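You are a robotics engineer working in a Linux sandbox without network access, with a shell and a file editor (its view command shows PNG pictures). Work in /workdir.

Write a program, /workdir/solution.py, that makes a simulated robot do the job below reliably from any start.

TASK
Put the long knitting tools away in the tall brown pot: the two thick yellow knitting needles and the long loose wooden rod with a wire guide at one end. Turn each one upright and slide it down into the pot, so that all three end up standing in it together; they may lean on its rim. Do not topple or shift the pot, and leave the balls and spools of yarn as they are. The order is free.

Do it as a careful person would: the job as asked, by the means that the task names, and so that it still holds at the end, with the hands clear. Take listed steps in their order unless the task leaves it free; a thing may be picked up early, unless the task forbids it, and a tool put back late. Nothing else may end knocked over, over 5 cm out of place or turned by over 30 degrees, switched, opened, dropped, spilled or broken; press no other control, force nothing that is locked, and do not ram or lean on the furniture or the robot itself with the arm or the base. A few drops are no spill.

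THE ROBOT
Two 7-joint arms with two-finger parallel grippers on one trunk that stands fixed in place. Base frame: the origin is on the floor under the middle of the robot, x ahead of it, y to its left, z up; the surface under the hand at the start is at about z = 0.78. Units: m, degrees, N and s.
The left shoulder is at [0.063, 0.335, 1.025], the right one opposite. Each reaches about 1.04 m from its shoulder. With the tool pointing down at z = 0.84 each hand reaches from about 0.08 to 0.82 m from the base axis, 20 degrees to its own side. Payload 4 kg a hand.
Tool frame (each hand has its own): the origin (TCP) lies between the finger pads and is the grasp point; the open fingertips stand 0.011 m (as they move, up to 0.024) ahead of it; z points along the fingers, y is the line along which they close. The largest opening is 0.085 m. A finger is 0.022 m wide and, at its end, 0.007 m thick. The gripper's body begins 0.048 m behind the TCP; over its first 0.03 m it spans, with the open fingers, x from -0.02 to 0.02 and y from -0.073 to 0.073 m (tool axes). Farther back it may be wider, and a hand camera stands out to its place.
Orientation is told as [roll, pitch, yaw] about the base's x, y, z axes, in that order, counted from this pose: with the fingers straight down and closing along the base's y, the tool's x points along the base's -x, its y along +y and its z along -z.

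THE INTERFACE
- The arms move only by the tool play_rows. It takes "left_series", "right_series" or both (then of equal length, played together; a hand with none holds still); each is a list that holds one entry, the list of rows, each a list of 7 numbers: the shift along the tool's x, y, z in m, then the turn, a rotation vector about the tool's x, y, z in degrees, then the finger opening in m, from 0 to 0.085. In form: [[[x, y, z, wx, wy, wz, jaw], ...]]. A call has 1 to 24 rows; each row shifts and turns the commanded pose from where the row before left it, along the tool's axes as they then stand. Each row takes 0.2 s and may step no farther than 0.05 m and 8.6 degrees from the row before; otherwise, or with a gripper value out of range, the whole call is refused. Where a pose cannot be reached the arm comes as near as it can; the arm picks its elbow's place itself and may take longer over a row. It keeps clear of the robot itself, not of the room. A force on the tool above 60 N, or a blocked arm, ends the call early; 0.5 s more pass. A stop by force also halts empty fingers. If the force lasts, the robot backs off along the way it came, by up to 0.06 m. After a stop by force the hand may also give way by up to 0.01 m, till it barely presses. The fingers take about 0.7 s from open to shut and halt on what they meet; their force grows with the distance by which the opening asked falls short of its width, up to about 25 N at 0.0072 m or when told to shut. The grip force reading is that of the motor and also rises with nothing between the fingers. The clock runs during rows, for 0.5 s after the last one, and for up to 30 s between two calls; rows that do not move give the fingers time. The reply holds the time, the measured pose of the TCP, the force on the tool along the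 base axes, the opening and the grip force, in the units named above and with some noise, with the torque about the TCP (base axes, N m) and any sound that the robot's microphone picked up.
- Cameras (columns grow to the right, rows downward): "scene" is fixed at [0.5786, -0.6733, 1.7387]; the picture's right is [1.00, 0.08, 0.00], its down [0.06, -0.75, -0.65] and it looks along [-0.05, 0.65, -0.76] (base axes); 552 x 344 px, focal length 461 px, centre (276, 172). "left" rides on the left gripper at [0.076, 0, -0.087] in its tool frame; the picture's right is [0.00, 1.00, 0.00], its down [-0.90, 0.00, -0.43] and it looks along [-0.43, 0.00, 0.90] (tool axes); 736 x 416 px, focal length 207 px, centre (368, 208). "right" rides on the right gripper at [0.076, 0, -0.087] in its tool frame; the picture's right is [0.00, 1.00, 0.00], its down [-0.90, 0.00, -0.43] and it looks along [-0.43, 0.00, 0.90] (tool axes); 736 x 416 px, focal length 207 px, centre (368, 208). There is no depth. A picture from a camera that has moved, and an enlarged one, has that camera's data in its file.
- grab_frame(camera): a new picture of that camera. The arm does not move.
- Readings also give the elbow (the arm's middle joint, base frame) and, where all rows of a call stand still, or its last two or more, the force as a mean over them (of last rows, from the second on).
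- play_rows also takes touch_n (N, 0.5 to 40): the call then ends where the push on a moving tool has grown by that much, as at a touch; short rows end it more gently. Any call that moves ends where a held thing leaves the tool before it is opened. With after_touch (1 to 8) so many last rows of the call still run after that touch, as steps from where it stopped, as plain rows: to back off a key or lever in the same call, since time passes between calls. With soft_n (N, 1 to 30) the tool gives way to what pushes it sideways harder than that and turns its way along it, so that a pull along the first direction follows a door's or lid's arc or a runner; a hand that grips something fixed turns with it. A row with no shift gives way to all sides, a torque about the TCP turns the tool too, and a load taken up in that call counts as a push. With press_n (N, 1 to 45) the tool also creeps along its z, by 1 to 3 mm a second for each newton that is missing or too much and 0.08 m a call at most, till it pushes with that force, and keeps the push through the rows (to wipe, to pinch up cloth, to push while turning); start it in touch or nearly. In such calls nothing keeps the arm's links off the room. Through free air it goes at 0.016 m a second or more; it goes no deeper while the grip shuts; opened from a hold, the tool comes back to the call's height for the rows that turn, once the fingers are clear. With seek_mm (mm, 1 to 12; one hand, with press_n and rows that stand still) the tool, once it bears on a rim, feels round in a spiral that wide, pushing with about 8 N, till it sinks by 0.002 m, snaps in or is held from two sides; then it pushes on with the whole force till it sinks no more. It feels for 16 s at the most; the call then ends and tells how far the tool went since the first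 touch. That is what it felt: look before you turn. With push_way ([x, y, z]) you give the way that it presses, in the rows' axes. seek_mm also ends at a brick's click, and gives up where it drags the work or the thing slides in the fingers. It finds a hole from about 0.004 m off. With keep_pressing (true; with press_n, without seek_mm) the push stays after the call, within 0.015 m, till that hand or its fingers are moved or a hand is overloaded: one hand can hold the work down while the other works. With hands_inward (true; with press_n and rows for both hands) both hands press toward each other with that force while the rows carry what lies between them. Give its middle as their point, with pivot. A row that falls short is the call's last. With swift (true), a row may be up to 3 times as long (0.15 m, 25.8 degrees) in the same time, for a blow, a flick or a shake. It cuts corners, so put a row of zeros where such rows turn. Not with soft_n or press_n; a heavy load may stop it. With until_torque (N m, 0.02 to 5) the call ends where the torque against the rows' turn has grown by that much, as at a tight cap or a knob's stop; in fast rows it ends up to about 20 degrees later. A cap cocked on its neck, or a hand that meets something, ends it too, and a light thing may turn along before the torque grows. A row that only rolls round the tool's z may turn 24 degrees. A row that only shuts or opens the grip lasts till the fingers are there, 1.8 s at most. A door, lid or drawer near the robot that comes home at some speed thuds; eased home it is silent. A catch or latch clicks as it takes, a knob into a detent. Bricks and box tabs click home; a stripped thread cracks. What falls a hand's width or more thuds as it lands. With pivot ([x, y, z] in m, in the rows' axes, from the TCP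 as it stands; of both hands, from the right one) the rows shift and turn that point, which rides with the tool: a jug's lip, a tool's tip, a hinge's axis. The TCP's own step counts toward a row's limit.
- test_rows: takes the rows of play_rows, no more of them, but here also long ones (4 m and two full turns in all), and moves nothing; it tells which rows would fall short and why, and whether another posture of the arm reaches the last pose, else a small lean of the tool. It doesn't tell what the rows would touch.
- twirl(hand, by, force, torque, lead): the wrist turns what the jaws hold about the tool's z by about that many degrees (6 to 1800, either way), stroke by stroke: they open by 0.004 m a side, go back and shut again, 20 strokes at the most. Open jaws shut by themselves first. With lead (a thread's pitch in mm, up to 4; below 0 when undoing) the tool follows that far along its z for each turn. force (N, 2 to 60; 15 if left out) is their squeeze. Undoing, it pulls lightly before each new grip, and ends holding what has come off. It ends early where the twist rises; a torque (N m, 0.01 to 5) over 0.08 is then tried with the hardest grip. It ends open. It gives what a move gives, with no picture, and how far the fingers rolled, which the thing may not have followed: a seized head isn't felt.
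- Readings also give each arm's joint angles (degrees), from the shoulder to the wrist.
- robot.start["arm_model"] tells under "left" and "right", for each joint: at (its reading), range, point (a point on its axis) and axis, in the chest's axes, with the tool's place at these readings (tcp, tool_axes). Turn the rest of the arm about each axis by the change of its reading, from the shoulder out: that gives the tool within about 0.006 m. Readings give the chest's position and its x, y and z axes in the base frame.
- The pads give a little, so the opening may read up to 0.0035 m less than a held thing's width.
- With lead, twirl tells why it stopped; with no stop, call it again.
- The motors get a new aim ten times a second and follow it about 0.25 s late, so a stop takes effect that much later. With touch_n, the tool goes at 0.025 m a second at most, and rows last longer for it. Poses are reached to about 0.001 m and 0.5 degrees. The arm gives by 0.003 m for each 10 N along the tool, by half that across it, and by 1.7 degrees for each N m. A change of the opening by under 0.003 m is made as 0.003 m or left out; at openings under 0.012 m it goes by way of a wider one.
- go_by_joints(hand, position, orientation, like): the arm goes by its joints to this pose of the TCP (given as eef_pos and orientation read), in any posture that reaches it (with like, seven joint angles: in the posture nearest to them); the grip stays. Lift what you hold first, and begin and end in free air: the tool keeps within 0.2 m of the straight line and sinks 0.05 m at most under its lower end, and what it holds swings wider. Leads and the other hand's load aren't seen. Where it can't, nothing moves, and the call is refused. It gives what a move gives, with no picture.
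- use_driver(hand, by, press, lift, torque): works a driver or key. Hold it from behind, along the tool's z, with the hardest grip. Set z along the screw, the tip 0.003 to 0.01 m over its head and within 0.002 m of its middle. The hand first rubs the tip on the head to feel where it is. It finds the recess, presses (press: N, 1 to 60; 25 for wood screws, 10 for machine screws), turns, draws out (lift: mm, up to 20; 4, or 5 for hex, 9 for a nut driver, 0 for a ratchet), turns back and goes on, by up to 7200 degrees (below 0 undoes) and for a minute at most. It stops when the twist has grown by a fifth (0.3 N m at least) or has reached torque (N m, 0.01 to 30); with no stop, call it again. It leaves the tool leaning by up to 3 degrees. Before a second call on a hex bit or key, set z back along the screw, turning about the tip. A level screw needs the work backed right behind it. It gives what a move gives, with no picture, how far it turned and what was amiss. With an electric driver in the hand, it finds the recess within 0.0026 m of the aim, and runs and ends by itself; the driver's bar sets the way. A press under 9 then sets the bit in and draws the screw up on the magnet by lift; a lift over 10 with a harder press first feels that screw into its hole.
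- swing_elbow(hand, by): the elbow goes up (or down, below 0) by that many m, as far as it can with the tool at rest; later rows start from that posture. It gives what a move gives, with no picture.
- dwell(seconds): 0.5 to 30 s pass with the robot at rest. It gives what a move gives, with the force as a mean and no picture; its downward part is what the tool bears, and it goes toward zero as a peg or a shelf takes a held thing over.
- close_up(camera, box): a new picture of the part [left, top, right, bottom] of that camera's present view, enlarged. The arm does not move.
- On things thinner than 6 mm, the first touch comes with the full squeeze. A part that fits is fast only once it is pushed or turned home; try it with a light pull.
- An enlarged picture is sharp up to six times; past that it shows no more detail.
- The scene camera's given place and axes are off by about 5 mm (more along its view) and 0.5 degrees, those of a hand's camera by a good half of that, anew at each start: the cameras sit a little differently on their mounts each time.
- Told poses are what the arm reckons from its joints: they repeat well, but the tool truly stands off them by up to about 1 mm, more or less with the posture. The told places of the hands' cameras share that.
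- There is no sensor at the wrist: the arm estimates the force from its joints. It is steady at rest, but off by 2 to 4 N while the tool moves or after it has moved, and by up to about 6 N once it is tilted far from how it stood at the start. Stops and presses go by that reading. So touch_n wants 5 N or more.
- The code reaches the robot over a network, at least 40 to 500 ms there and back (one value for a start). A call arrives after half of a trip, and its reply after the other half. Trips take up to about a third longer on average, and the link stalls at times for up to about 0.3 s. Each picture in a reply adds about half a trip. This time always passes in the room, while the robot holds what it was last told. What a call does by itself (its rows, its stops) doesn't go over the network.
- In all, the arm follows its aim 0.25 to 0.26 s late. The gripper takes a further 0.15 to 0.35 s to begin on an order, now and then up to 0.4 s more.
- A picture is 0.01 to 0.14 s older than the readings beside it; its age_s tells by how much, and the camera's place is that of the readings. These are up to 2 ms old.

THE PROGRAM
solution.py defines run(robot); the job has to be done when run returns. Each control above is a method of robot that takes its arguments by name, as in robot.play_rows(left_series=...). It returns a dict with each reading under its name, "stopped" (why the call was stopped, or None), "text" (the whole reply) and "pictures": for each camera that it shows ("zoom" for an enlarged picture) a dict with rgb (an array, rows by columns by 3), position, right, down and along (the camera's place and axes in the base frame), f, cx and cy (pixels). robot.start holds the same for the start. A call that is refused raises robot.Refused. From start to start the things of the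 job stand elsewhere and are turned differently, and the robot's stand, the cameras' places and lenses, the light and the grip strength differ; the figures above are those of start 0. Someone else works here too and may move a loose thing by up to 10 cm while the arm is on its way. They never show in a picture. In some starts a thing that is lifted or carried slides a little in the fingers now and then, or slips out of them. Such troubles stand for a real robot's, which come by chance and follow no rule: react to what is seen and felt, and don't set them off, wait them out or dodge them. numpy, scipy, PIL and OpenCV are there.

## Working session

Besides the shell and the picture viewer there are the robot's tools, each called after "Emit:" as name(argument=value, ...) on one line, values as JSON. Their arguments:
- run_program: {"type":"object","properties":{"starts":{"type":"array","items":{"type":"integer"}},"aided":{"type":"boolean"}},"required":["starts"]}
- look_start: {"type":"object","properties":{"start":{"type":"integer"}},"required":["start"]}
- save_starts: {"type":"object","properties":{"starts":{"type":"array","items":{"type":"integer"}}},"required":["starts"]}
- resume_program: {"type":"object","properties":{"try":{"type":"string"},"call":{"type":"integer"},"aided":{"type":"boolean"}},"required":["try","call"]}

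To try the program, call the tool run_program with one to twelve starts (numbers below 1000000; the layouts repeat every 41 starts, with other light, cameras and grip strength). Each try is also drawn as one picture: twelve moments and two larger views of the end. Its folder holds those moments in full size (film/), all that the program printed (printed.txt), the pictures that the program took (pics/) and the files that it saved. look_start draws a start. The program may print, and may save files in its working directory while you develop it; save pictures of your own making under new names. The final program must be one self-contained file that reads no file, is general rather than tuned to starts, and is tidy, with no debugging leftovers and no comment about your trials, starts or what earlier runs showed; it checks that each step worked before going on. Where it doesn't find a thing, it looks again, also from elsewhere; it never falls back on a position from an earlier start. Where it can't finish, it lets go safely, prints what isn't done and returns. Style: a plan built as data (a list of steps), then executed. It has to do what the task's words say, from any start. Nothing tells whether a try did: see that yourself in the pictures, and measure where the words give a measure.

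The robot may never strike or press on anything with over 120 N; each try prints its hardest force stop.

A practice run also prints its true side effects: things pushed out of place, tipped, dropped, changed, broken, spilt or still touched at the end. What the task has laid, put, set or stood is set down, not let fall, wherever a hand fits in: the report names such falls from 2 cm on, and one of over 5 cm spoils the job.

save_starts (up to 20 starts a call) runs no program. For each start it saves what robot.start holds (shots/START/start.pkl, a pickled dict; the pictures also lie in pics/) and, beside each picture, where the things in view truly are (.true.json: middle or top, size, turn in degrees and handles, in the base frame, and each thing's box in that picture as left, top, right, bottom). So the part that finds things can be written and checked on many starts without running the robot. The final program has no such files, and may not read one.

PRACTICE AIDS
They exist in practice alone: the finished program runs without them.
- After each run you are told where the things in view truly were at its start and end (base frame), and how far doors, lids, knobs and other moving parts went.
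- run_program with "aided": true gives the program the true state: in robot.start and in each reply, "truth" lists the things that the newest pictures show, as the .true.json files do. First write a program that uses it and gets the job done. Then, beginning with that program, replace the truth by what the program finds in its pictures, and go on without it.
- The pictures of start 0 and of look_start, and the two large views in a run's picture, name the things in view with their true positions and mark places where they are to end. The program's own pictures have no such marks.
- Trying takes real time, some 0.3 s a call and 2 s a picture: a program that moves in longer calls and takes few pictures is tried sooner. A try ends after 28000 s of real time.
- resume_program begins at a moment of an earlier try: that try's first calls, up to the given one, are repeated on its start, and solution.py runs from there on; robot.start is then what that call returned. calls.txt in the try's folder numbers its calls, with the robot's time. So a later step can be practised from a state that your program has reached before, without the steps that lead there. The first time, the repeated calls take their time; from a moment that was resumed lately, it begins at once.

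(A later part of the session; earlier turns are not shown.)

```bash
cd /workdir && cat mk.sh && wc -l src/*.py && cat src/a_head.py src/b_geom.py src/c_arm.py
```

```text
#!/bin/bash
# usage: mk.sh [patch.py] -> development build
cd /workdir; cat src/[a-h]_*.py src/z_dev.py $1 > solution.py; python3 -c "import ast;ast.parse(open('/workdir/solution.py').read())" && wc -l solution.py
   85 src/a_head.py
  135 src/b_geom.py
  171 src/c_arm.py
  152 src/d_view.py
  413 src/e_find.py
  193 src/f_body.py
  176 src/g_plan.py
  427 src/h_job.py
   20 src/z_collect.py
   32 src/z_dev.py
 1804 total
"""Stand the two knitting needles and the wooden rod in the tall pot.

One hand takes a tool near one end, turns it upright and lowers it to the floor of the pot, while the
other hand's camera measures the pot and how the tool sits in the fingers. All places come from the
hand cameras; every move is checked first against a sphere model of the arms.
"""
import contextlib
import functools
import itertools
import warnings
from dataclasses import dataclass, replace

import cv2
import numpy as np
from scipy.optimize import least_squares
from scipy.spatial import cKDTree
from scipy.spatial.transform import Rotation

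HANDS = ("left", "right")
UP = np.array([0.0, 0.0, 1.0])
TOOL_AT_REST = np.diag([-1.0, 1.0, -1.0])
CAMERA_PLACE = np.array([0.076, 0.0, -0.087])
CAMERA_PITCH = 25.6
PARKED = (-12, 0, 0, 75, 0, 70)  # joint angles that keep an arm at its own side
OPEN = 0.085
FINGERTIP = 0.024
STEREO = 0.05  # the step between pictures that are taken in a row
NEAR = 0.06  # how far before a grasp the hand takes its last look
TILTS = (0, 12, 25, 35, 45)  # of the hand towards the foot of the tool that it holds
HOVER = 0.055  # how far a carried tool's foot waits over the rim

TABLE = 0.78
CLUTTER = TABLE + 0.11
POT_OUTER, POT_INNER = 0.045, 0.041
POT_FLOOR, POT_RIM = TABLE + 0.005, TABLE + 0.2
POINT = 0.016  # a needle's point is too thin to show, and comes on top of its length


@dataclass(frozen=True)
class Look:
    """How a tool shows in pictures; colours are mixes of log red, green and blue."""
    tints: tuple  # mixes in which it stands out by about 1 from what is beside it
    hues: tuple  # mixes, each followed by the least value that the tool's own colour has in it
    least: float  # the score from which it counts as seen


@dataclass(frozen=True)
class Kind:
    """A sort of long tool."""
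    name: str
    count: int
    length: float
    radius: float
    knob: float  # its largest radius at the end that goes into the pot
    guide: float  # the reach of the wires at its other end
    opening: float  # of the fingers, before and after the grip
    holds: tuple  # distances of possible grips from its top
    lying: Look
    upright: Look

    def look(self, direction):
        return self.upright if abs(direction[2]) > 0.7 else self.lying


NEEDLE = Kind(
    "knitting needle", count=2, length=0.385, radius=0.0035, knob=0.007, guide=0.0, opening=0.03,
    holds=(0.03, 0.05, 0.07, 0.09, 0.11, 0.135),
    lying=Look(tints=((0.5, 2.5, -3), (-5, 9, -2.5)), least=0.22,
               hues=((-1, 2, -1, 0.22), (1, -1, 0, 0.03), (1, 0, -1, 0.3))),
    upright=Look(tints=((0.5, 2.5, -3), (2, 0.5, -3)), least=0.42,
                 hues=((-1, 2, -1, 0.1), (1, -1, 0, 0.03), (1, 0, -1, 0.5))))
ROD = Kind(
    "wooden rod", count=1, length=0.32, radius=0.007, knob=0.007, guide=0.056, opening=0.04,
    holds=(0.04, 0.05, 0.06),
    lying=Look(tints=((0.5, -10.5, 11.5), (1, 1, 1), (3.5, 0.5, -2.5)), least=0.3,
               hues=((-1, 2, -1, -0.1), (1, -2, 1, -0.15), (1, 0, -1, 0.05), (-1, 0, 1, -1), (0.5, 0, 0, 2.1))),
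    upright=Look(tints=((0.5, -10.5, 11.5), (1, 1, 1), (4, 0, -4), (3, -5, 0)), least=0.35,
                 hues=((-1, 2, -1, -0.18), (1, -2, 1, -0.12), (1, 0, -1, 0.2), (-1, 0, 1, -1.1), (0.5, 0, 0, 2))))
KINDS = (NEEDLE, ROD)


class Setback(Exception):
    """A step did not work out."""


# ---------------------------------------------------------------- geometry

def norm(v):
    return np.linalg.norm(v, axis=-1)


def unit(v):
    v = np.asarray(v, float)
    return v / (norm(v)[..., None] + 1e-12)


def lack(value, wanted):
    return np.clip(wanted - value, 0, None)


def level(v):
    return np.asarray(v) * (1.0, 1.0, 0.0)


def heading(degrees):
    angle = np.radians(degrees)
    return np.stack([np.cos(angle), np.sin(angle), np.zeros_like(angle)], -1)


def turn(axis, degrees):
    return Rotation.from_rotvec(unit(axis) * np.radians(degrees)).as_matrix()


def frame(z, x_hint):
    """Axes (as columns) with the given z and with x as near to the hint as can be."""
    y, z = np.broadcast_arrays(unit(np.cross(z, x_hint)), unit(z))
    return np.stack([np.cross(y, z), y, z], -1)


def between(a, b, spacing):
    return np.linspace(a, b, int(norm(np.subtract(b, a)) / spacing) + 2)


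def sheet(centre, u, v, half_u, half_v, step):
    """A grid of points on a plane."""
    a, b = np.meshgrid(np.arange(-half_u, half_u, step), np.arange(-half_v, half_v, step))
    return np.asarray(centre) + a[..., None] * u + b[..., None] * v


def poses_between(start, end, step=0.045, degrees=8.0):
    """Evenly spaced poses on the straight way from one pose to another, without the first."""
    (p0, r0), (p1, r1) = start, end
    swing = Rotation.from_matrix(r0.T @ r1).as_rotvec()
    count = int(max(norm(p1 - p0) / step, np.degrees(norm(swing)) / degrees)) + 1
    return [(p0 + s * (p1 - p0), r0 @ Rotation.from_rotvec(s * swing).as_matrix())
            for s in np.arange(1, count + 1) / count]


@dataclass(eq=False)
class Stick:
    """A long tool as a line from the end that goes into the pot to the other."""
    kind: Kind
    foot: np.ndarray
    top: np.ndarray

    @property
    def axis(self):
        return unit(self.top - self.foot)

    @property
    def middle(self):
        return (self.top + self.foot) / 2

    @property
    def upright(self):
        return abs(self.axis[2]) > 0.7

    @property
    def least(self):
        return self.kind.look(self.axis).least

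    def reversed(self):
        return Stick(self.kind, self.top, self.foot)

    def moved(self, shift, axes=np.eye(3)):
        return Stick(self.kind, axes @ self.foot + shift, axes @ self.top + shift)

    def towards(self, direction):
        return self if self.axis @ direction > 0 else self.reversed()

    def slid(self, place, along):
        """The whole tool on the same line, with the point nearest to a place that far from its foot."""
        foot = self.foot + ((place - self.foot) @ self.axis - along) * self.axis
        return Stick(self.kind, foot, foot + self.kind.length * self.axis)

    def seen_from(self, position, axes):
        return self.moved(-axes.T @ position, axes.T)

    def pinched(self, position, axes):
        """The tool in the plane between a hand's flat finger pads, where a grip keeps it."""
        local = self.seen_from(position, axes)
        return Stick(self.kind, local.foot * (1, 0, 1), local.top * (1, 0, 1)).moved(position, axes)

    def at_height(self, z):
        return self.foot + self.axis * (z - self.foot[2]) / self.axis[2]

    def distance(self, points):
        along = np.clip((points - self.foot) @ self.axis, 0, norm(self.top - self.foot))
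        return norm(points - self.foot - along[..., None] * self.axis)

    def offset(self, other):
        """How far the other's ends lie from this one's."""
        return min(norm(self.foot - o.foot) + norm(self.top - o.top) for o in (other, other.reversed())) / 2

    def runs_along(self, other):
        """Whether the other is this very tool, or a mere part of its picture."""
        gaps = self.distance(np.linspace(other.foot, other.top, 11))
        return np.mean(gaps < (0.01 if other.kind == self.kind or self.upright else 0.035)) > 0.7

    def lies_under(self, other):
        mine, theirs = between(self.foot, self.top, 0.003), between(other.foot, other.top, 0.003)
        gaps = norm(level(mine[:, None] - theirs))
        here, there = np.unravel_index(gaps.argmin(), gaps.shape)
        return gaps[here, there] < 0.012 and theirs[there, 2] > mine[here, 2]

    def spheres(self, spacing=0.008):
        """Rows of x, y, z, radius; the wire guide counts as a disc, since its roll is not known."""
        rows = [(*p, self.kind.radius) for p in between(self.foot, self.top + POINT * self.axis, spacing)]
        rows.append((*(self.foot + self.kind.knob * self.axis), self.kind.knob))
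        if self.kind.guide:
            across = frame(self.axis, (0.31, 0.59, 0.74))
            for share, spoke in itertools.product((0.5, 1.0), heading(np.arange(0, 360, 30))):
                rows.append((*(self.top + share * self.kind.guide * across @ spoke), 0.01))
        return np.array(rows)


def of_kind(kind, sticks):
    return [stick for stick in sticks if stick.kind is kind]


# ---------------------------------------------------------------- the arms

def hand_spheres(jaw):
    """The hand at a finger opening, as rows of x, y, z, radius in the tool frame."""
    tip = FINGERTIP - 0.057 + np.sqrt(0.057 ** 2 - (jaw / 2 - 0.006) ** 2)
    rows = [(0, 0, z, 0.04) for z in (-0.125, -0.16, -0.195, -0.23)]
    rows += [(0, 0, -0.27, 0.048), (0.084, 0, -0.104, 0.02), (0.055, 0, -0.118, 0.012),
             (-0.044, 0, -0.104, 0.024), (0, 0, -0.07, 0.022)]
    for side in (-1, 1):
        rows += [(0.06, side * 0.026, -0.158, 0.027), (0, side * 0.022, -0.088, 0.023)]
        rows += [(x, side * (jaw / 2 + 0.005), tip - back, 0.005)
                 for x in (-0.007, 0.007) for back in (0.004, 0.014, 0.026)]
        knuckle = np.array([0, side * (0.055 + 0.12 * jaw), -0.066 - 0.27 * jaw])
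        joint = np.array([0, side * (0.021 + 0.55 * jaw), tip - 0.05])
        rows += [(*p, 0.013) for p in np.linspace(knuckle, joint, 4)]
        rows.append((0, side * (jaw / 2 + 0.009), tip - 0.04, 0.012))
        rows += [(x, *p, 0.009) for x in (-0.008, 0.008)
                 for p in np.linspace((side * 0.014, -0.075), (side * (jaw / 2 + 0.006), tip - 0.045), 4)]
    return np.array(rows)


def carried(spheres, positions, axes):
    """Spheres given in the tool frame, placed at one tool pose or at many."""
    centres = np.asarray(positions)[..., None, :] + spheres[:, :3] @ np.swapaxes(axes, -1, -2)
    return np.concatenate([centres, np.broadcast_to(spheres[:, 3:], (*centres.shape[:-1], 1))], -1)


class Arm:
    """Kinematics of one arm, for many postures (rows of joint angles in degrees) at once."""
    UPPER, FORE = 7, 7

    def __init__(self, start, hand):
        model = start["arm_model"][hand]
        chest, chest_axes = np.array(start["chest position"]), np.array(start["chest axes"])
        self.zero = np.array(model["at"])
        self.low, self.high = np.array(model["range"]).T
        self.points = np.array(model["point"]) @ chest_axes + chest
        self.axes = unit(np.array(model["axis"]) @ chest_axes)
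        self.tcp = np.array(model["tcp"]) @ chest_axes + chest
        self.tool = Rotation.from_matrix((np.array(model["tool_axes"]) @ chest_axes).T).as_matrix()
        self.shoulder, elbow, wrist = self.points[1::2]
        self.span, self.hand_length = norm(elbow - self.shoulder) + norm(wrist - elbow), norm(self.tcp - wrist)

    def may_reach(self, positions, axes):
        return norm(positions - self.hand_length * axes[..., 2] - self.shoulder) < self.span

    def forward(self, q):
        """Tool positions, tool axes, joint places and joint axes."""
        q = np.atleast_2d(q)
        rot, shift = np.tile(np.eye(3), (len(q), 1, 1)), np.zeros((len(q), 3))
        places, axes = [], []
        for point, axis, angle in zip(self.points, self.axes, np.radians(q - self.zero).T):
            places.append(rot @ point + shift)
            axes.append(rot @ axis)
            rot = rot @ Rotation.from_rotvec(angle[:, None] * axis).as_matrix()
            shift = places[-1] - rot @ point
        return rot @ self.tcp + shift, rot @ self.tool, np.stack(places, 1), np.stack(axes, 1)

    def solve(self, positions, axes, q, rounds=40):
        """Least-motion postures from q to the tool poses, and whether they reach them."""
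        q = np.array(np.atleast_2d(q), float)
        for _ in range(rounds):
            tcp, tool, places, joint_axes = self.forward(q)
            swing = Rotation.from_matrix(axes @ np.swapaxes(tool, 1, 2)).as_rotvec()
            error = np.concatenate([positions - tcp, 0.3 * swing], 1)
            rates = np.concatenate([np.cross(joint_axes, tcp[:, None] - places), 0.3 * joint_axes], 2)
            damped = np.swapaxes(rates, 1, 2) @ rates + 4e-4 * np.eye(6)
            step = np.degrees(rates @ np.linalg.solve(damped, error[..., None]))[..., 0]
            step *= np.minimum(1, 25 / (np.abs(step).max(1, keepdims=True) + 1e-9))
            q = np.clip(q + step, self.low + 4, self.high - 4)
        return q, norm(error) < 0.002

    def postures(self, positions, axes, now):
        """Several postures for each tool pose: the pose's index and the joint angles."""
        positions, axes = np.reshape(positions, (-1, 3)), np.reshape(axes, (-1, 3, 3))
        seeds = [now] + [(a, 25, b, 80, c, 60, d) for a, b, c in ((0, 0, 0), (50, 40, -50), (-40, -40, 50))
                         for d in (-90, 90)]
        index = np.repeat(np.arange(len(positions)), len(seeds))
        q, reached = self.solve(positions[index], axes[index], np.tile(seeds, (len(positions), 1)))
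        return index[reached], q[reached]

    def follow(self, q, poses):
        """The postures that rows through these tool poses lead to, and whether they go smoothly."""
        trail, smooth = [np.atleast_2d(q)], True
        for position, axes in poses:
            q, reached = self.solve(position, axes, trail[-1], rounds=6)
            smooth = smooth & reached & (np.abs(q - trail[-1]).max(1) < 25)
            trail.append(q)
        return np.stack(trail, 1), smooth

    def strain(self, q):
        """A cost that grows near joint limits, a straight wrist or elbow, and for a low elbow."""
        shape, q = q.shape[:-1], q.reshape(-1, 7)
        room = np.minimum(q - self.low, self.high - q)
        near = np.clip(1 - room / 25, 0, 1) ** 2
        straight = np.clip(1 - np.abs(q[:, [3, 5]]) / 35, 0, 1) ** 2
        places = self.forward(q)[2]
        reach = unit(places[:, 5] - places[:, 1])
        elbow = unit(np.cross(np.cross(reach, places[:, 3] - places[:, 1]), reach))
        sideways = np.abs(np.sum(elbow * unit(np.cross(UP, reach)), 1))
        low = np.clip((self.shoulder[2] + 0.15 - places[:, 3, 2]) / 0.15, 0, None)
        return (near.sum(1) + straight.sum(1) + 0.5 * sideways ** 2 + low).reshape(shape)

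    def spheres(self, q, tool_spheres):
        """Upper arm, forearm and whatever rides on the tool, for each posture."""
        tcp, tool, places, _ = self.forward(q)
        upper = np.linspace(places[:, 1], places[:, 3], self.UPPER, axis=1)
        fore = np.linspace(places[:, 3], places[:, 5], self.FORE, axis=1)
        links = np.concatenate([upper, fore], 1)
        links = np.concatenate([links, np.full((*links.shape[:2], 1), 0.058)], 2)
        return np.concatenate([links, carried(tool_spheres, tcp, tool)], 1)


class Obstacles:
    """Spheres to keep away from, above a floor; the clutter is taken to rise towards the bench's far corners."""

    def __init__(self, spheres, floor, far=0.08):
        self.floor, self.far = floor, far
        self.groups = [(cKDTree(spheres[spheres[:, 3] == r, :3]), r) for r in np.unique(spheres[:, 3])]

    def gaps(self, spheres):
        """The free distance around each sphere."""
        centres, radii = spheres[..., :3], spheres[..., 3]
        corner = np.minimum(centres[..., 0] - 0.7, np.abs(centres[..., 1]) - 0.25)
        nearest = centres[..., 2] - self.floor - (self.floor >= CLUTTER) * np.clip(corner + 0.05, 0, 0.1)
        for tree, radius in self.groups:
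            nearest = np.minimum(nearest, tree.query(centres, distance_upper_bound=self.far + radii.max(initial=0) + radius)[0] - radius)
        return np.minimum(nearest - radii, self.far)

    def arm_gap(self, arm, q, tool_spheres):
        """The least free distance for each posture, also from the arm's own links and the bench's sides."""
        body = arm.spheres(q.reshape(-1, 7), tool_spheres)
        own = np.concatenate([body[:, :arm.UPPER], body[:, :1] - (0, 0, 0.1, 0), body[:, :1] - (0, 0, 0.2, 0)], 1)
        tool = body[:, arm.UPPER + arm.FORE:]
        folded = norm(own[:, :, None, :3] - tool[:, None, :, :3]) - own[:, :, None, 3] - tool[:, None, :, 3]
        sides = 0.6 - np.abs(body[..., 1]) - body[..., 3] + np.clip(0.3 - body[..., 0], 0, None)
        return np.minimum.reduce([self.gaps(body).min(1), folded.min((1, 2)), sides.min(1)]).reshape(q.shape[:-1])


def joint_way(arm, start, goal, gap_of):
    """Postures that lead from start to goal in straight pieces, or None. They keep a margin from all things, but
    for the first and last stretch where it is tight there."""
    ends = np.array([start, goal])
    room = gap_of(ends) - 0.004
    LOG("tight", room) if room.min() < 0.02 else 0  # DEV

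    def spare(q):
        allowed = np.min(room + 0.0004 * norm(q[:, None] - ends), 1)
        return gap_of(q) - np.minimum(allowed, np.clip(room.min(), 0.02, 0.04))

    def clear(a, b):
        return spare(between(a, b, 4.0)).min() >= 0

    if clear(start, goal):
        return [goal]
    dice = np.random.default_rng(0)
    scatter = dice.normal(0, 1, (900, 7)) * dice.uniform(5, 45, (900, 1))
    vias = np.clip(start + dice.uniform(0, 1, (900, 1)) * (goal - start) + scatter, arm.low + 10, arm.high - 10)
    vias = vias[spare(vias) >= 0.003]
    vias = vias[np.argsort(norm(vias - start) + norm(vias - goal))][:150]
    first, last = [], []
    for via in vias:
        from_start, to_goal = clear(start, via), clear(via, goal)
        if from_start and to_goal:
            return [via, goal]
        first += [via] * bool(from_start)
        last += [via] * bool(to_goal)
    pairs = sorted(itertools.product(first, last), key=lambda pair: norm(pair[0] - pair[1]))
    return next(([a, b, goal] for a, b in pairs[:60] if clear(a, b)), None)
```

```bash
cd /workdir && cat src/d_view.py src/e_find.py
```

```text
# ---------------------------------------------------------------- pictures

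class View:
    """A picture with its camera. `mount` is the correction that all pictures of that camera share."""
    COARSE = 4

    def __init__(self, picture, camera, mount, body):
        self.rgb = np.asarray(picture["rgb"])
        self.camera, self.mount = camera, mount
        self.f, self.centre = picture["f"], np.array([picture["cx"], picture["cy"]]) - 0.5
        self.told_position = np.array(picture["position"])
        self.told_axes = Rotation.from_matrix(np.array([picture[k] for k in ("right", "down", "along")]).T).as_matrix()
        self.size = np.array(self.rgb.shape[1::-1])
        self.logs = np.log(self.rgb.astype(np.float32) + 14)
        self.robot_range = self._range_to(body)
        self.pot = None

    def _range_to(self, spheres):
        """How far each (coarse) pixel looks before it meets the robot."""
        columns, rows = (np.arange(self.COARSE / 2, n + self.COARSE / 2, self.COARSE) for n in self.size)
        rays = self.rays(np.stack(np.meshgrid(columns, rows), -1)) @ self.told_axes.T
        return range_to_spheres(self.told_position, rays, spheres)

    def pose(self, mount=None):
        mount = self.mount if mount is None else mount
        return (self.told_position + self.told_axes @ mount[:3],
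                self.told_axes @ Rotation.from_rotvec(mount[3:]).as_matrix())

    @property
    def position(self):
        return self.pose()[0]

    def rays(self, pixels):
        """Directions in the camera's own axes."""
        return unit(np.concatenate([(pixels - self.centre) / self.f, np.ones_like(pixels[..., :1])], -1))

    def project(self, points):
        position, axes = self.pose()
        local = (points - position) @ axes
        return self.centre + self.f * local[..., :2] / np.maximum(local[..., 2:], 1e-4)

    def covers(self, points):
        """Which points are in the picture and not behind the robot."""
        pixels = self.project(points)
        inside = np.all((pixels > 1) & (pixels < self.size - 2), -1)
        cell = (np.clip(pixels, 0, self.size - 1) // self.COARSE).astype(int)
        return inside & (self.robot_range[cell[..., 1], cell[..., 0]] > norm(points - self.position))

    def sees(self, points):
        return self.covers(points) & (self.pot is None or ~self._behind_pot(points))

    def _behind_pot(self, points):
        eye, sight = self.position, points - self.position
        square = np.sum(level(sight) ** 2, -1) + 1e-9
        nearest = sight @ level(self.pot - eye) / square
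        chord = nearest ** 2 - (norm(level(self.pot - eye)) ** 2 - POT_OUTER ** 2) / square
        enter, leave = (nearest + side * np.sqrt(np.abs(chord)) for side in (-1, 1))
        walled = [(share > 0) & (share < 1) & (eye[2] + share * sight[..., 2] < POT_RIM - 0.002) for share in (enter, leave)]
        return (chord > 0) & (walled[0] | walled[1] | (enter < 1) & (leave > 1) & (points[..., 2] < POT_RIM - 0.05))

    def sample(self, image, points):
        """The image's values at a two-dimensional array of points."""
        pixels = np.clip(self.project(points), -10, 5000).astype(np.float32)
        return cv2.remap(image, pixels, None, cv2.INTER_LINEAR, borderMode=cv2.BORDER_REPLICATE)


def range_to_spheres(origin, rays, spheres):
    """The distance along each ray to the first sphere; spheres that touch the origin do not count."""
    offsets = (spheres[:, :3] - origin).astype(np.float32)
    beyond = norm(offsets) > spheres[:, 3] + 0.012
    offsets, radii = offsets[beyond], spheres[beyond, 3].astype(np.float32) + 0.002
    along = rays.astype(np.float32) @ offsets.T
    hit = (along > 0) & (along ** 2 > norm(offsets) ** 2 - radii ** 2)
    return np.where(hit, along - radii, np.inf).min(-1)


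def in_camera(points, mount):
    """Where points of the tool frame fall in that hand's picture, as slopes from its axis."""
    axes = turn((0, 1, 0), -CAMERA_PITCH) @ turn(UP, 90)
    local = (points - CAMERA_PLACE - axes @ mount[:3]) @ axes @ Rotation.from_rotvec(mount[3:]).as_matrix()
    return local[..., :2] / local[..., 2:]


class Calibration:
    """Finds how the hand cameras sit on their mounts, from the open fingertips and from what pictures share."""
    SPREAD = np.array([0.003, 0.003, 0.006] + [np.radians(0.4)] * 3)
    PAD_OUTLINE = np.array([(10.5, 48.2, 10), (10.5, 42.2, 10), (-10.5, 42.2, 10), (-10.5, 42.2, -10)]) / 1000

    def __init__(self):
        self.mounts = {hand: np.zeros(6) for hand in HANDS}
        self.known, self.pairs = [], []

    def add(self, view):
        free = cv2.erode(np.isinf(view.robot_range).astype(np.uint8), np.ones((5, 5), np.uint8))
        free = cv2.resize(free, tuple(view.size), interpolation=cv2.INTER_NEAREST)
        finder = cv2.SIFT_create(1500, contrastThreshold=0.02, enable_precise_upscale=True)
        spots, marks = finder.detectAndCompute(cv2.cvtColor(view.rgb, cv2.COLOR_RGB2GRAY), free)
        if len(spots) < 20:
            return
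        rays = view.rays(np.array([spot.pt for spot in spots]))
        for other, other_rays, other_marks in self.known:
            if norm(view.position - other.position) < 0.04:
                continue
            matches = np.array([(a.queryIdx, a.trainIdx) for a, b in cv2.BFMatcher().knnMatch(marks, other_marks, 2)
                                if a.distance < 0.75 * b.distance], int).reshape(-1, 2)
            pair = (view, rays[matches[:, 0]], other, other_rays[matches[:, 1]])
            fitting = np.flatnonzero(np.abs(self._misses(pair, self.mounts)) < 0.035)
            if len(fitting) >= 12:
                chosen = np.random.default_rng(0).permutation(fitting)[:60]
                self.pairs.append((view, pair[1][chosen], other, pair[3][chosen]))
        self.known.append((view, rays, marks))

    @staticmethod
    def _misses(pair, mounts):
        """The angles by which matched rays miss each other."""
        view, rays, other, other_rays = pair
        (p0, a0), (p1, a1) = view.pose(mounts[view.camera]), other.pose(mounts[other.camera])
        n0, n1 = np.cross(p1 - p0, rays @ a0.T), np.cross(p1 - p0, other_rays @ a1.T)
        return np.sum(n0 * (other_rays @ a1.T), 1) / np.sqrt(norm(n0) ** 2 + norm(n1) ** 2 + 1e-12)

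    def _fingertips(self):
        """For each finger: its hand, its outline, and where the middle of that lies in the mean picture."""
        shifts = sheet((0, 0), (1, 0), (0, 1), 14, 14, 0.25).reshape(-1, 1, 2)
        for hand, side in itertools.product(HANDS, (-1, 1)):
            views = [view for view, _, _ in self.known if view.camera == hand]
            if not views:
                continue
            grey = np.mean([view.rgb.mean(-1) for view in views], 0).astype(np.float32)
            outline = self.PAD_OUTLINE * (1, side, 1)
            corners = in_camera(outline, self.mounts[hand]) * views[0].f + views[0].centre
            points = np.linspace(corners[:-1], corners[1:], 12, axis=1)[:, 2:-2].reshape(-1, 2)
            outward = np.repeat(side * unit(np.diff(corners, axis=0))[:, ::-1] * (-1, 1), 8, 0)
            outer, inner = (cv2.remap(grey, np.float32(points + shifts + s * outward), None, cv2.INTER_CUBIC) for s in (1, -1))
            shift = shifts[np.argmax(np.tanh((outer - inner) / 60).sum(1)), 0]
            yield hand, outline, (corners.mean(0) + shift - views[0].centre) / views[0].f

    def solve(self):
        """Fits the mounts; matches that disagree count less and less, the fingertips always in full."""
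        def misses(x):
            mounts = dict(zip(HANDS, x.reshape(2, 6) * self.SPREAD))
            matched = np.concatenate([np.zeros(0)] + [self._misses(pair, mounts) / 0.003 for pair in self.pairs])
            fingers = [(in_camera(outline, mounts[hand]).mean(0) - seen) / (0.0005, 0.002)
                       for hand, outline, seen in fingertips]
            return np.concatenate([x, 1.5 * matched / (1 + matched ** 2) ** softness, *fingers])

        x = np.concatenate([self.mounts[hand] / self.SPREAD for hand in HANDS])
        for softness in (0.25, 0.42):
            fingertips = list(self._fingertips())
            x = least_squares(misses, x, max_nfev=20).x
            for hand, mount in zip(HANDS, x.reshape(2, 6) * self.SPREAD):
                self.mounts[hand][:] = mount

# ---------------------------------------------------------------- finding the long tools

def best_run(values):
    """The slice with the largest sum."""
    total = np.concatenate([[0], np.cumsum(values)])
    end = int(np.argmax(total - np.minimum.accumulate(total)))
    return slice(int(np.argmin(total[:end + 1])), end)


def steady_solution(rows, misses):
    """The x near 0 for which rows @ x is near the misses, with little regard for the rows that disagree."""
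    weights = np.ones(len(rows))
    for _ in range(8):
        x = np.linalg.solve(rows.T * weights @ rows + np.eye(rows.shape[1]), rows.T * weights @ misses)
        weights = 1 / (1 + (rows @ x - misses) ** 2)
    return x


def hue_fit(look, logs):
    """1 for colours that a tool can have, fading to 0 for others."""
    hues = np.float32(look.hues)
    return np.clip(1 + (logs @ hues[:, :3].T - hues[:, 3]).min(-1) / 0.18, 0, 1)


def ridge_points(image, usable):
    """Middles of bright lines some four pixels wide: places, normal angles and weights."""
    image = cv2.GaussianBlur(image, (0, 0), 0.9)
    soft = cv2.GaussianBlur(image, (0, 0), 1.5)
    xx, yy, xy = (cv2.Sobel(soft, -1, *order) for order in ((2, 0), (0, 2), (1, 1)))
    xx_wide, yy_wide, xy_wide = (cv2.GaussianBlur(part, (0, 0), 0.8) for part in (xx, yy, xy))
    angle = 0.5 * np.arctan2(-2 * xy_wide, yy_wide - xx_wide)
    bend = np.hypot(xx - yy, 2 * xy) - xx - yy
    grid = np.indices(image.shape, np.float32)[::-1].transpose(1, 2, 0)
    normal = np.stack([np.cos(angle), np.sin(angle)], -1)

    def beside(source, distance):
        return np.maximum(*(cv2.remap(source, grid + s * distance * normal, None, cv2.INTER_LINEAR) for s in (-1, 1)))

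    contrast = image - beside(image, 4.0)
    chosen = usable & (contrast > 0.2) & (bend >= beside(bend, 1.0))
    return grid[chosen], angle[chosen], np.minimum(contrast[chosen], 1)


def straight_runs(places, angles, weights, shortest, count):
    """The strongest straight stretches among ridge points, as pairs of end points."""
    bins = (np.round(np.degrees(angles) * 2).astype(int)[:, None] + np.arange(-14, 15)) % 360
    theta = np.radians(bins / 2)
    cells = bins * 4000 + np.round(places[:, :1] * np.cos(theta) + places[:, 1:] * np.sin(theta)).astype(int) + 2000
    keys, cells = np.unique(cells, return_inverse=True)
    cells, weights, runs = cells.reshape(bins.shape), weights.copy(), []
    for _ in range(count if len(places) else 0):
        votes = np.bincount(cells.ravel(), np.repeat(weights, bins.shape[1]))
        key = keys[np.argmax(np.convolve(votes, (0.6, 1, 0.6), "same"))]
        normal = heading(key // 4000 / 2)[:2]
        along = np.array([-normal[1], normal[0]])
        near = np.flatnonzero((np.abs(places @ normal - (key % 4000 - 2000)) < 1.3) & (weights > 0)
                              & (np.abs(np.sin(angles - np.radians(key // 4000 / 2))) < 0.25))
        if len(near) < 5:
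            break
        steps = np.round(places[near] @ along).astype(int)
        steps -= steps.min()
        run = best_run(np.minimum(np.bincount(steps, weights[near]), 1.5) - 0.2)
        members = places[near[(steps >= run.start) & (steps < run.stop)]]
        weights[near] = 0
        if run.stop - run.start > shortest:
            middle = members.mean(0)
            direction = np.linalg.svd(members - middle, full_matrices=False)[2][0]
            spread = (members - middle) @ direction
            runs.append(middle + np.outer([spread.min(), spread.max()], direction))
    return runs


def lines_on(view, kind, plane, count=8):
    """Lines that look like this kind of tool, as they fall on a plane (centre, two axes, two half sizes)."""
    grid, look = sheet(*plane, 0.55 * kind.radius), kind.look(plane[2])
    usable = cv2.erode(view.sees(grid).astype(np.uint8), np.ones((5, 5), np.uint8)) > 0
    logs, step_u, step_v = view.sample(view.logs, grid), grid[0, 1] - grid[0, 0], grid[1, 0] - grid[0, 0]
    usable &= hue_fit(look, cv2.blur(logs, (3, 3))) > 0.3
    return [grid[0, 0] + run[:, :1] * step_u + run[:, 1:] * step_v for tint in np.float32(look.tints)
            for run in straight_runs(*ridge_points(logs @ tint, usable), 0.05 / norm(step_u), count)]


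def crossed(view, line, other_view, other_line):
    """The stretch in space that two cameras' lines have in common, or None."""
    sights = [(v.position, unit(ends - v.position)) for v, ends in ((view, line), (other_view, other_line))]
    normals = np.array([unit(np.cross(*rays)) for _, rays in sights])
    axis = np.cross(*normals)
    if norm(axis) < 0.12:
        return None
    spans = []
    for (eye, rays), (other_eye, _), normal in zip(sights, sights[::-1], normals[::-1]):
        ranges = (other_eye - eye) @ normal / (rays @ normal)
        if ranges.min() < 0.05:
            return None
        spans.append(eye + ranges[:, None] * rays)
    ends, axis = np.vstack(spans), unit(axis)
    along = ends @ axis
    shared = min(along[:2].max(), along[2:].max()) - max(along[:2].min(), along[2:].min())
    return ends[np.argsort(along)[1:3]] if shared > 0.04 else None


def contrasts(view, kind, points, axis, offsets=(0.0,), wider=0.0):
    """How much a line stands out from both its sides, at points along it and at offsets across it."""
    look, sight = kind.look(axis), points - view.position
    across = unit(np.cross(axis, sight))[:, None]
    grid = points[:, None] + across * np.asarray(offsets)[:, None]
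    side = across * (kind.radius + wider + 0.001 + 1.8 * norm(sight) / view.f)[:, None, None]
    left, core_a, core_b, right = (cv2.blur(view.sample(view.logs, grid + shift), (1, 3))
                                   for shift in (-side, -0.4 * kind.radius * across, 0.4 * kind.radius * across, side))
    core, tints = (core_a + core_b) / 2, np.float32(look.tints).T
    return np.minimum((core - left) @ tints, (core - right) @ tints).max(-1) * hue_fit(look, core)


def edges(view, kind, points, axis, offsets):
    """How sharply the colour changes at both sides of a tool, at points along a line and at offsets across it."""
    sight = points - view.position
    across, pixel = unit(np.cross(axis, sight))[:, None], (norm(sight) / view.f)[:, None, None]
    sides = [points[:, None] + across * (offsets[:, None] + side * kind.radius) for side in (-1, 1)]
    steps = [view.sample(view.logs, side + pixel * across) - view.sample(view.logs, side - pixel * across)
             for side in sides]
    return np.sqrt(np.prod([norm(cv2.blur(step, (1, 3))) for step in steps], 0))


def apart_from(view, points, radius, others):
    """Which points do not run into other tools in this picture."""
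    rays, apart = unit(points - view.position), np.ones(len(points), bool)
< truncated lines 279-308 >
... if it is seen to end there."""
    step, kind, beyond = 0.003, stick.kind, 20
    size, spare = round(kind.length / step) + 1, round(play / step)
    reach = np.arange(size + 2 * (spare + beyond))
    points = stick.middle + np.outer((reach - reach.mean()) * step, stick.axis)
    shown, weight = evidence(views, kind, points, others, wider=kind.knob - kind.radius)
    gains = np.convolve(((np.minimum(shown / 0.3, 1) - 0.45) * weight)[beyond:-beyond], np.ones(size), "valid")
    first = beyond + np.argmax(gains - 0.025 * np.abs(np.arange(len(gains)) - spare))
    inside, before, after = (np.sum(shown[a:b] * weight[a:b]) / (np.sum(weight[a:b]) + 0.1 * (b - a)) for a, b in (
        (first, first + size), (first - beyond, first - 4), (first + size + 4, first + size + beyond)))
    overrun = after if stick.upright else max(before, after)
    return Stick(kind, points[first], points[first + size - 1]), inside - 0.7 * overrun


def fitted(views, stick, others=(), reach=0.006, fixed=np.zeros(3)):
    """The tool's line drawn onto the middle of what the pictures show, without a shift in the fixed direction."""
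    slack = 0.01 * (np.eye(3) - np.outer(fixed, fixed))
    for _ in range(3):
        shares = np.linspace(0.02, 0.98, 100)
        points, offsets = stick.foot + np.outer(shares, stick.top - stick.foot), np.linspace(-reach, reach, 25)
        rows, misses = [], []
        for view in views:
            seen = (view.sees(points) & apart_from(view, points, stick.kind.radius, others)).reshape(-1, 4).all(1)
            strips = contrasts(view, stick.kind, points, stick.axis, offsets).reshape(-1, 4, len(offsets)).mean(1)
            for block in np.flatnonzero(seen & (strips.max(1) > 0.25)):
                strip, share = strips[block], shares[4 * block:4 * block + 4].mean()
                peak = best_run(strip - 0.6 * strip.max())
                sight = stick.foot + share * (stick.top - stick.foot) - view.position
                trust = min(strip.max(), 1) / (0.0004 + 0.3 * norm(sight) / view.f)
                across = unit(np.cross(stick.axis, sight)) @ slack
                rows.append(trust * np.concatenate([(1 - share) * across, share * across]))
                misses.append(trust * np.average(offsets[peak], weights=strip[peak] - 0.6 * strip.max()))
        if len(rows) < 4:
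            break
        shift = steady_solution(np.array(rows), np.array(misses))
        stick = Stick(stick.kind, stick.foot + slack @ shift[:3], stick.top + slack @ shift[3:])
        reach = max(0.7 * reach, 1.2 * stick.kind.radius)
    return stick


def pivoted(views, stick, others, fixed):
    """A held tool, turned between the pads to where it is seen. The rod's shading is uneven, so its edges count."""
    if stick.kind is NEEDLE:
        return fitted(views, stick, others, 0.015, fixed)
    step, free, shares = 0.0005, unit(np.cross(stick.axis, fixed)), np.linspace(0.02, 0.98, 100)
    points, shifts = stick.foot + np.outer(shares, stick.top - stick.foot), sheet((0, 0), *np.eye(2), 0.025, 0.008, step)
    total = -20 * norm(shifts)
    for view in views:
        seen = view.sees(points) & apart_from(view, points, stick.kind.radius, others)
        strips = np.tanh(4 * edges(view, stick.kind, points, stick.axis, step * np.arange(-50, 51)))
        across = unit(np.cross(stick.axis, stick.middle - view.position)) @ free
        columns = np.round(shifts @ (1 - shares, shares) * across / step).astype(int) + 50
        total += strips[np.arange(len(points)), columns] @ seen
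    foot, top = shifts.reshape(-1, 2)[np.argmax(total)]
    return Stick(stick.kind, stick.foot + foot * free, stick.top + top * free)


def find_sticks(views, kind, wanted, others, hints, plane_for, settled, play, fixed=np.zeros(3)):
    """Up to `wanted` tools of a kind that several pictures agree on. `settled` turns a line into a tool where one
    can be, else into None; `play` is how far along its line that tool may still be off."""
    def rated(guess, known):
        stick = settled(fitted(views, guess, known, fixed=fixed))
        stick, score = placed(views, stick, known, min(play, 0.06)) if stick else (guess, 0)
        return stick, score - stick.least

    def fresh(candidates, known):
        return [guess for guess in candidates if not any(stick.runs_along(guess) for stick in known)]

    lines = [(view, line) for view in views for line in lines_on(view, kind, plane_for(view))]
    spans = [crossed(*a, *b) for a, b in itertools.combinations(lines, 2) if a[0] is not b[0]]
    guesses = [Stick(kind, *span) for span in spans if span is not None]
    guesses += [fitted(views, hint, others, 0.012, fixed) for hint in hints]
    guesses = [placed(views, guess, (), play) for guess in map(settled, guesses) if guess]
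    shortlist, found = [], []
    for guess, _ in sorted(guesses, key=lambda guess: -guess[1]):
        shortlist += fresh([guess], [*others, *shortlist]) if len(shortlist) < 14 else []
    shortlist = [rated(guess, others)[0] for guess in shortlist]
    while len(found) <= wanted:
        known = [*others, *found]
        best = sorted(fresh(shortlist, known), key=lambda guess: -placed(views, guess, known, 0.03)[1])[:2]
        stick, excess = max((rated(guess, known) for guess in best), key=lambda pair: pair[1], default=(None, 0))
        if excess <= 0:
            break
        found.append(stick)
    while found:
        excesses = np.zeros(len(found))
        for index, stick in enumerate(found):
            found[index], excesses[index] = rated(stick, [*others, *found[:index], *found[index + 1:]])
        LOG(kind.name, "guesses", len(guesses), "excess", np.round(excesses, 2))  # DEV
        if len(found) <= wanted and excesses.min() > 0:
            break
        del found[excesses.argmin()]
    return found


def point_mark(view, stick, patch):
    """About 1 if the yellow at the needle's top is slim like its point, about 0 if it is wide like its knob."""
    shaft, yellow = np.linspace(stick.top, stick.foot, 60), np.float32(NEEDLE.lying.hues[0][:3])
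    colours = view.sample(view.logs, shaft[view.sees(shaft), None])
    share = patch[4:13, 7:24] @ yellow / max(np.percentile(colours @ yellow, 80), 0.3)
    return 1 - 1.5 * np.clip((share - 0.5) / 0.3, 0, 1).mean()


def cap_mark(view, stick, patch):
    """About 1 if the rod's top has a spot that is bluer than its surroundings and paler than the wood."""
    shaft, patch = np.linspace(stick.top, stick.foot, 60), cv2.blur(patch, (3, 3))
    colours = view.sample(view.logs, shaft[view.sees(shaft), None])
    blue, warmth = patch[..., 2], patch[8, 10:28, 0] - patch[8, 10:28, 2]
    spot = blue[8, 10:28] - np.maximum.reduce([blue[1, 10:28], blue[15, 10:28], blue[8, 20:38]])
    return np.clip(3 * np.minimum(spot, 2 * (np.median(colours[..., 0] - colours[..., 2]) - warmth)).max(), 0, 1)


def top_mark(views, stick):
    """How much the tool's top looks as a top should, from 0 to 1; a half if it is not in view."""
    marks, weights = [0.5], [1e-6]
    for view in views:
        if view.sees(stick.top + np.outer((-0.03, 0, 0.012), stick.axis)).all():
            across = unit(np.cross(stick.axis, stick.top - view.position))
            patch = view.sample(view.logs, sheet(stick.top, stick.axis, across, 0.044, 0.017, 0.002))
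            marks.append((cap_mark if stick.kind is ROD else point_mark)(view, stick, patch))
            weights.append((view.f / norm(stick.top - view.position)) ** 2)
    return np.average(marks, weights=weights)


def footed(views, stick, margin=0.0):
    """The tool, turned round if its foot looks more like a top than its top does, by a margin."""
    LOG("marks", round(top_mark(views, stick), 2), round(top_mark(views, stick.reversed()), 2))  # DEV
    return stick.reversed() if top_mark(views, stick.reversed()) > top_mark(views, stick) + margin else stick


BENCH = ((0.62, 0.0, TABLE + 0.03), heading(0), heading(90), 0.55, 0.6)


def facing(centre, half_width, half_height):
    """For each view, the upright plane through a place that faces its camera."""
    return lambda view: (centre, unit(np.cross(UP, centre - view.position)), UP, half_width, half_height)


def find_lying(views, kind, wanted, others, hints=(), plane=BENCH):
    """Tools that lie about. Wooden edges look much like the rod, so that has to show its cap as well."""
    def settled(stick):
        low, high = sorted((stick.foot[2], stick.top[2]))
        return stick if TABLE - 0.015 < low < CLUTTER and high < POT_RIM + 0.06 and not stick.upright else None

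    def capped(stick):
        return placed(views, stick, others, 0)[1] + top_mark(views, footed(views, stick)) > 1.3

    found = find_sticks(views, kind, wanted + 2 * (kind is ROD), others, hints, lambda view: plane, settled, 0.3)
    return [stick for stick in found if kind is NEEDLE or capped(stick)][:wanted]


def find_standing(views, kind, wanted, others, hints, pot):
    def settled(line):
        if abs(line.axis[2]) < 0.87 or norm(level(line.at_height(POT_RIM) - pot)) > POT_OUTER + 0.005:
            return None
        seen, foot = line.at_height(POT_RIM + 0.06), line.at_height(POT_FLOOR)
        foot -= unit(level(foot - pot)) * lack(POT_INNER, norm(level(foot - pot)))
        return Stick(kind, foot, seen).slid(foot, 0)

    plane_for = facing(pot + (POT_RIM + 0.08) * UP, 0.17, 0.14)
    return find_sticks(views, kind, wanted, others, hints, plane_for, settled, 0.018)


def find_held(views, expected, position, axes, others):
    """The tool in the hand with this pose, or None. The rod's cap keeps it from sliding far."""
    def gripped(line):
        return line.pinched(position, axes).towards(expected.axis).slid(position, below)

    def settled(line):
        stick = gripped(line)
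        return stick if stick.axis @ expected.axis > 0.7 and stick.distance(position) < 0.03 else None

    below, plane_for = (position - expected.foot) @ expected.axis, facing(expected.middle, 0.3, 0.25)
    for stick in find_sticks(views, expected.kind, 1, others, [expected], plane_for, settled, 0.03, axes[:, 1]):
        stick = pivoted(views, gripped(stick) if stick.kind is ROD else stick, others, axes[:, 1])
        if placed(views, stick, others, 0)[1] > 0.55:
            return stick
    return None


# ---------------------------------------------------------------- finding the pot and the things around

def mouth_match(views, grid, step):
    """For a grid at the rim's height: how much each place looks like the middle of a dark mouth with a light rim."""
    total, count = np.zeros(grid.shape[:2]), np.zeros(grid.shape[:2])
    for view in views:
        logs, seen = cv2.blur(view.sample(view.logs, grid), (2, 2)), view.covers(grid)
        light, brown = logs[..., 1], logs[..., 0] > logs[..., 2]
        for spoke in heading(np.arange(0, 360, 15))[:, :2]:
            inner, outer = (np.round(-r * spoke[::-1] / step).astype(int) for r in (0.035, 0.043))
            both = np.roll(seen, inner, (0, 1)) & np.roll(seen, outer, (0, 1))
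            rise = np.roll(light, outer, (0, 1)) - np.roll(light, inner, (0, 1))
            total += both * np.roll(brown, inner, (0, 1)) * np.clip(rise / 0.3, -1, 1)
            count += both
    return total / (count + 8)


def outline_match(views, pots):
    """For places of the pot's axis: how well its two sides and its rim's two circles fall on edges in the pictures."""
    spokes, total, count = heading(np.arange(0, 360, 15)), 0, 0
    rims = pots[:, None] + POT_RIM * UP + np.vstack([POT_INNER * spokes, POT_OUTER * spokes])
    wall = pots[:, None] + np.outer(np.linspace(TABLE + 0.03, POT_RIM - 0.01, 12), UP)
    ways = np.vstack([np.tile(np.cross(UP, spokes), (2, 1)), np.tile(UP, (24, 1))])
    for view in views:
        aside = 1.01 * POT_OUTER * unit(np.cross(UP, wall - view.position))
        points = np.concatenate([rims, wall - aside, wall + aside], 1)
        sight, seen = points - view.position, view.covers(points)
        pixel = unit(np.cross(ways, sight)) * norm(sight)[..., None] / view.f
        steps = norm(view.sample(view.logs, points + pixel) - view.sample(view.logs, points - pixel))
        total, count = total + np.sum(np.tanh(3 * steps) * seen, 1), count + seen.sum(1)
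    return total / (count + 8)


def find_pot(views, last=None):
    """The place of the pot's axis, near where it was last or anywhere on the bench, or None."""
    centre, half, least = (BENCH[0], 0.55, 1.8) if last is None else (last, 0.18, 1.5)
    step, inner = 0.002, np.s_[24:-24, 24:-24]
    grid = sheet(level(centre) + POT_RIM * UP, heading(0), heading(90), half, half, step)
    mouths, places = mouth_match(views, grid, step)[inner].ravel(), level(grid[inner].reshape(-1, 3))
    best = np.argsort(-mouths)[:1500]
    places, scores = places[best], mouths[best] + 2 * outline_match(views, places[best])
    LOG("pot score", scores.max())  # DEV
    if scores.max() < least:
        return None
    near = norm(places - places[np.argmax(scores)]) < 0.005
    return np.average(places[near], 0, np.exp(15 * scores[near]))


def stereo_points(first, second, sticks):
    """The surface points that two pictures, taken side by side, agree on, without those of the given tools."""
    if (second.position - first.position) @ first.told_axes[:, 0] < 0:
        first, second = second, first
    base = second.position - first.position
    axes = frame(np.cross(base, first.told_axes[:, 1]), base)
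    pixels = np.indices(first.size[::-1])[::-1].transpose(1, 2, 0)
    rays = first.rays(pixels.astype(float))
    rays = rays / rays[..., 2:] @ axes.T
    matcher = cv2.StereoSGBM_create(0, 96, 5, P1=600, P2=2400, disp12MaxDiff=1, uniquenessRatio=12,
                                    speckleWindowSize=120, speckleRange=1)
    shifts = matcher.compute(*(view.sample(view.rgb, view.position + rays) for view in (first, second))) / 16
    points = first.position + rays[shifts > 8] * (first.f * norm(base) / shifts[shifts > 8])[:, None]
    points = points[first.sees(points) & second.sees(points) & (points[:, 2] > TABLE - 0.02)]
    points = points[np.unique(np.round(points / 0.003), axis=0, return_index=True)[1]]
    return points[apart_from(first, points, 0.004, sticks) & apart_from(second, points, 0.004, sticks)]


def surface_near(views, spot, sticks):
    """The things around a spot as tiny spheres, from three pictures in a row; two pairs have to agree."""
    clouds = [stereo_points(a, b, sticks) for a, b in zip(views, views[1:])]
    clouds = [cloud[norm(cloud - spot) < 0.25] for cloud in clouds]
    kept = [np.zeros((0, 3))]
    for cloud, check, blind in zip(clouds, clouds[::-1], (views[2], views[0])):
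        if len(cloud) and len(check):
            confirmed = cKDTree(check).query(cloud)[0] < 0.008
            kept.append(cloud[confirmed | (~blind.sees(cloud) & (cloud[:, 2] < CLUTTER))])
    points = np.vstack(kept)
    return np.pad(points[points[:, 2] > TABLE + 0.022], ((0, 0), (0, 1)))
```

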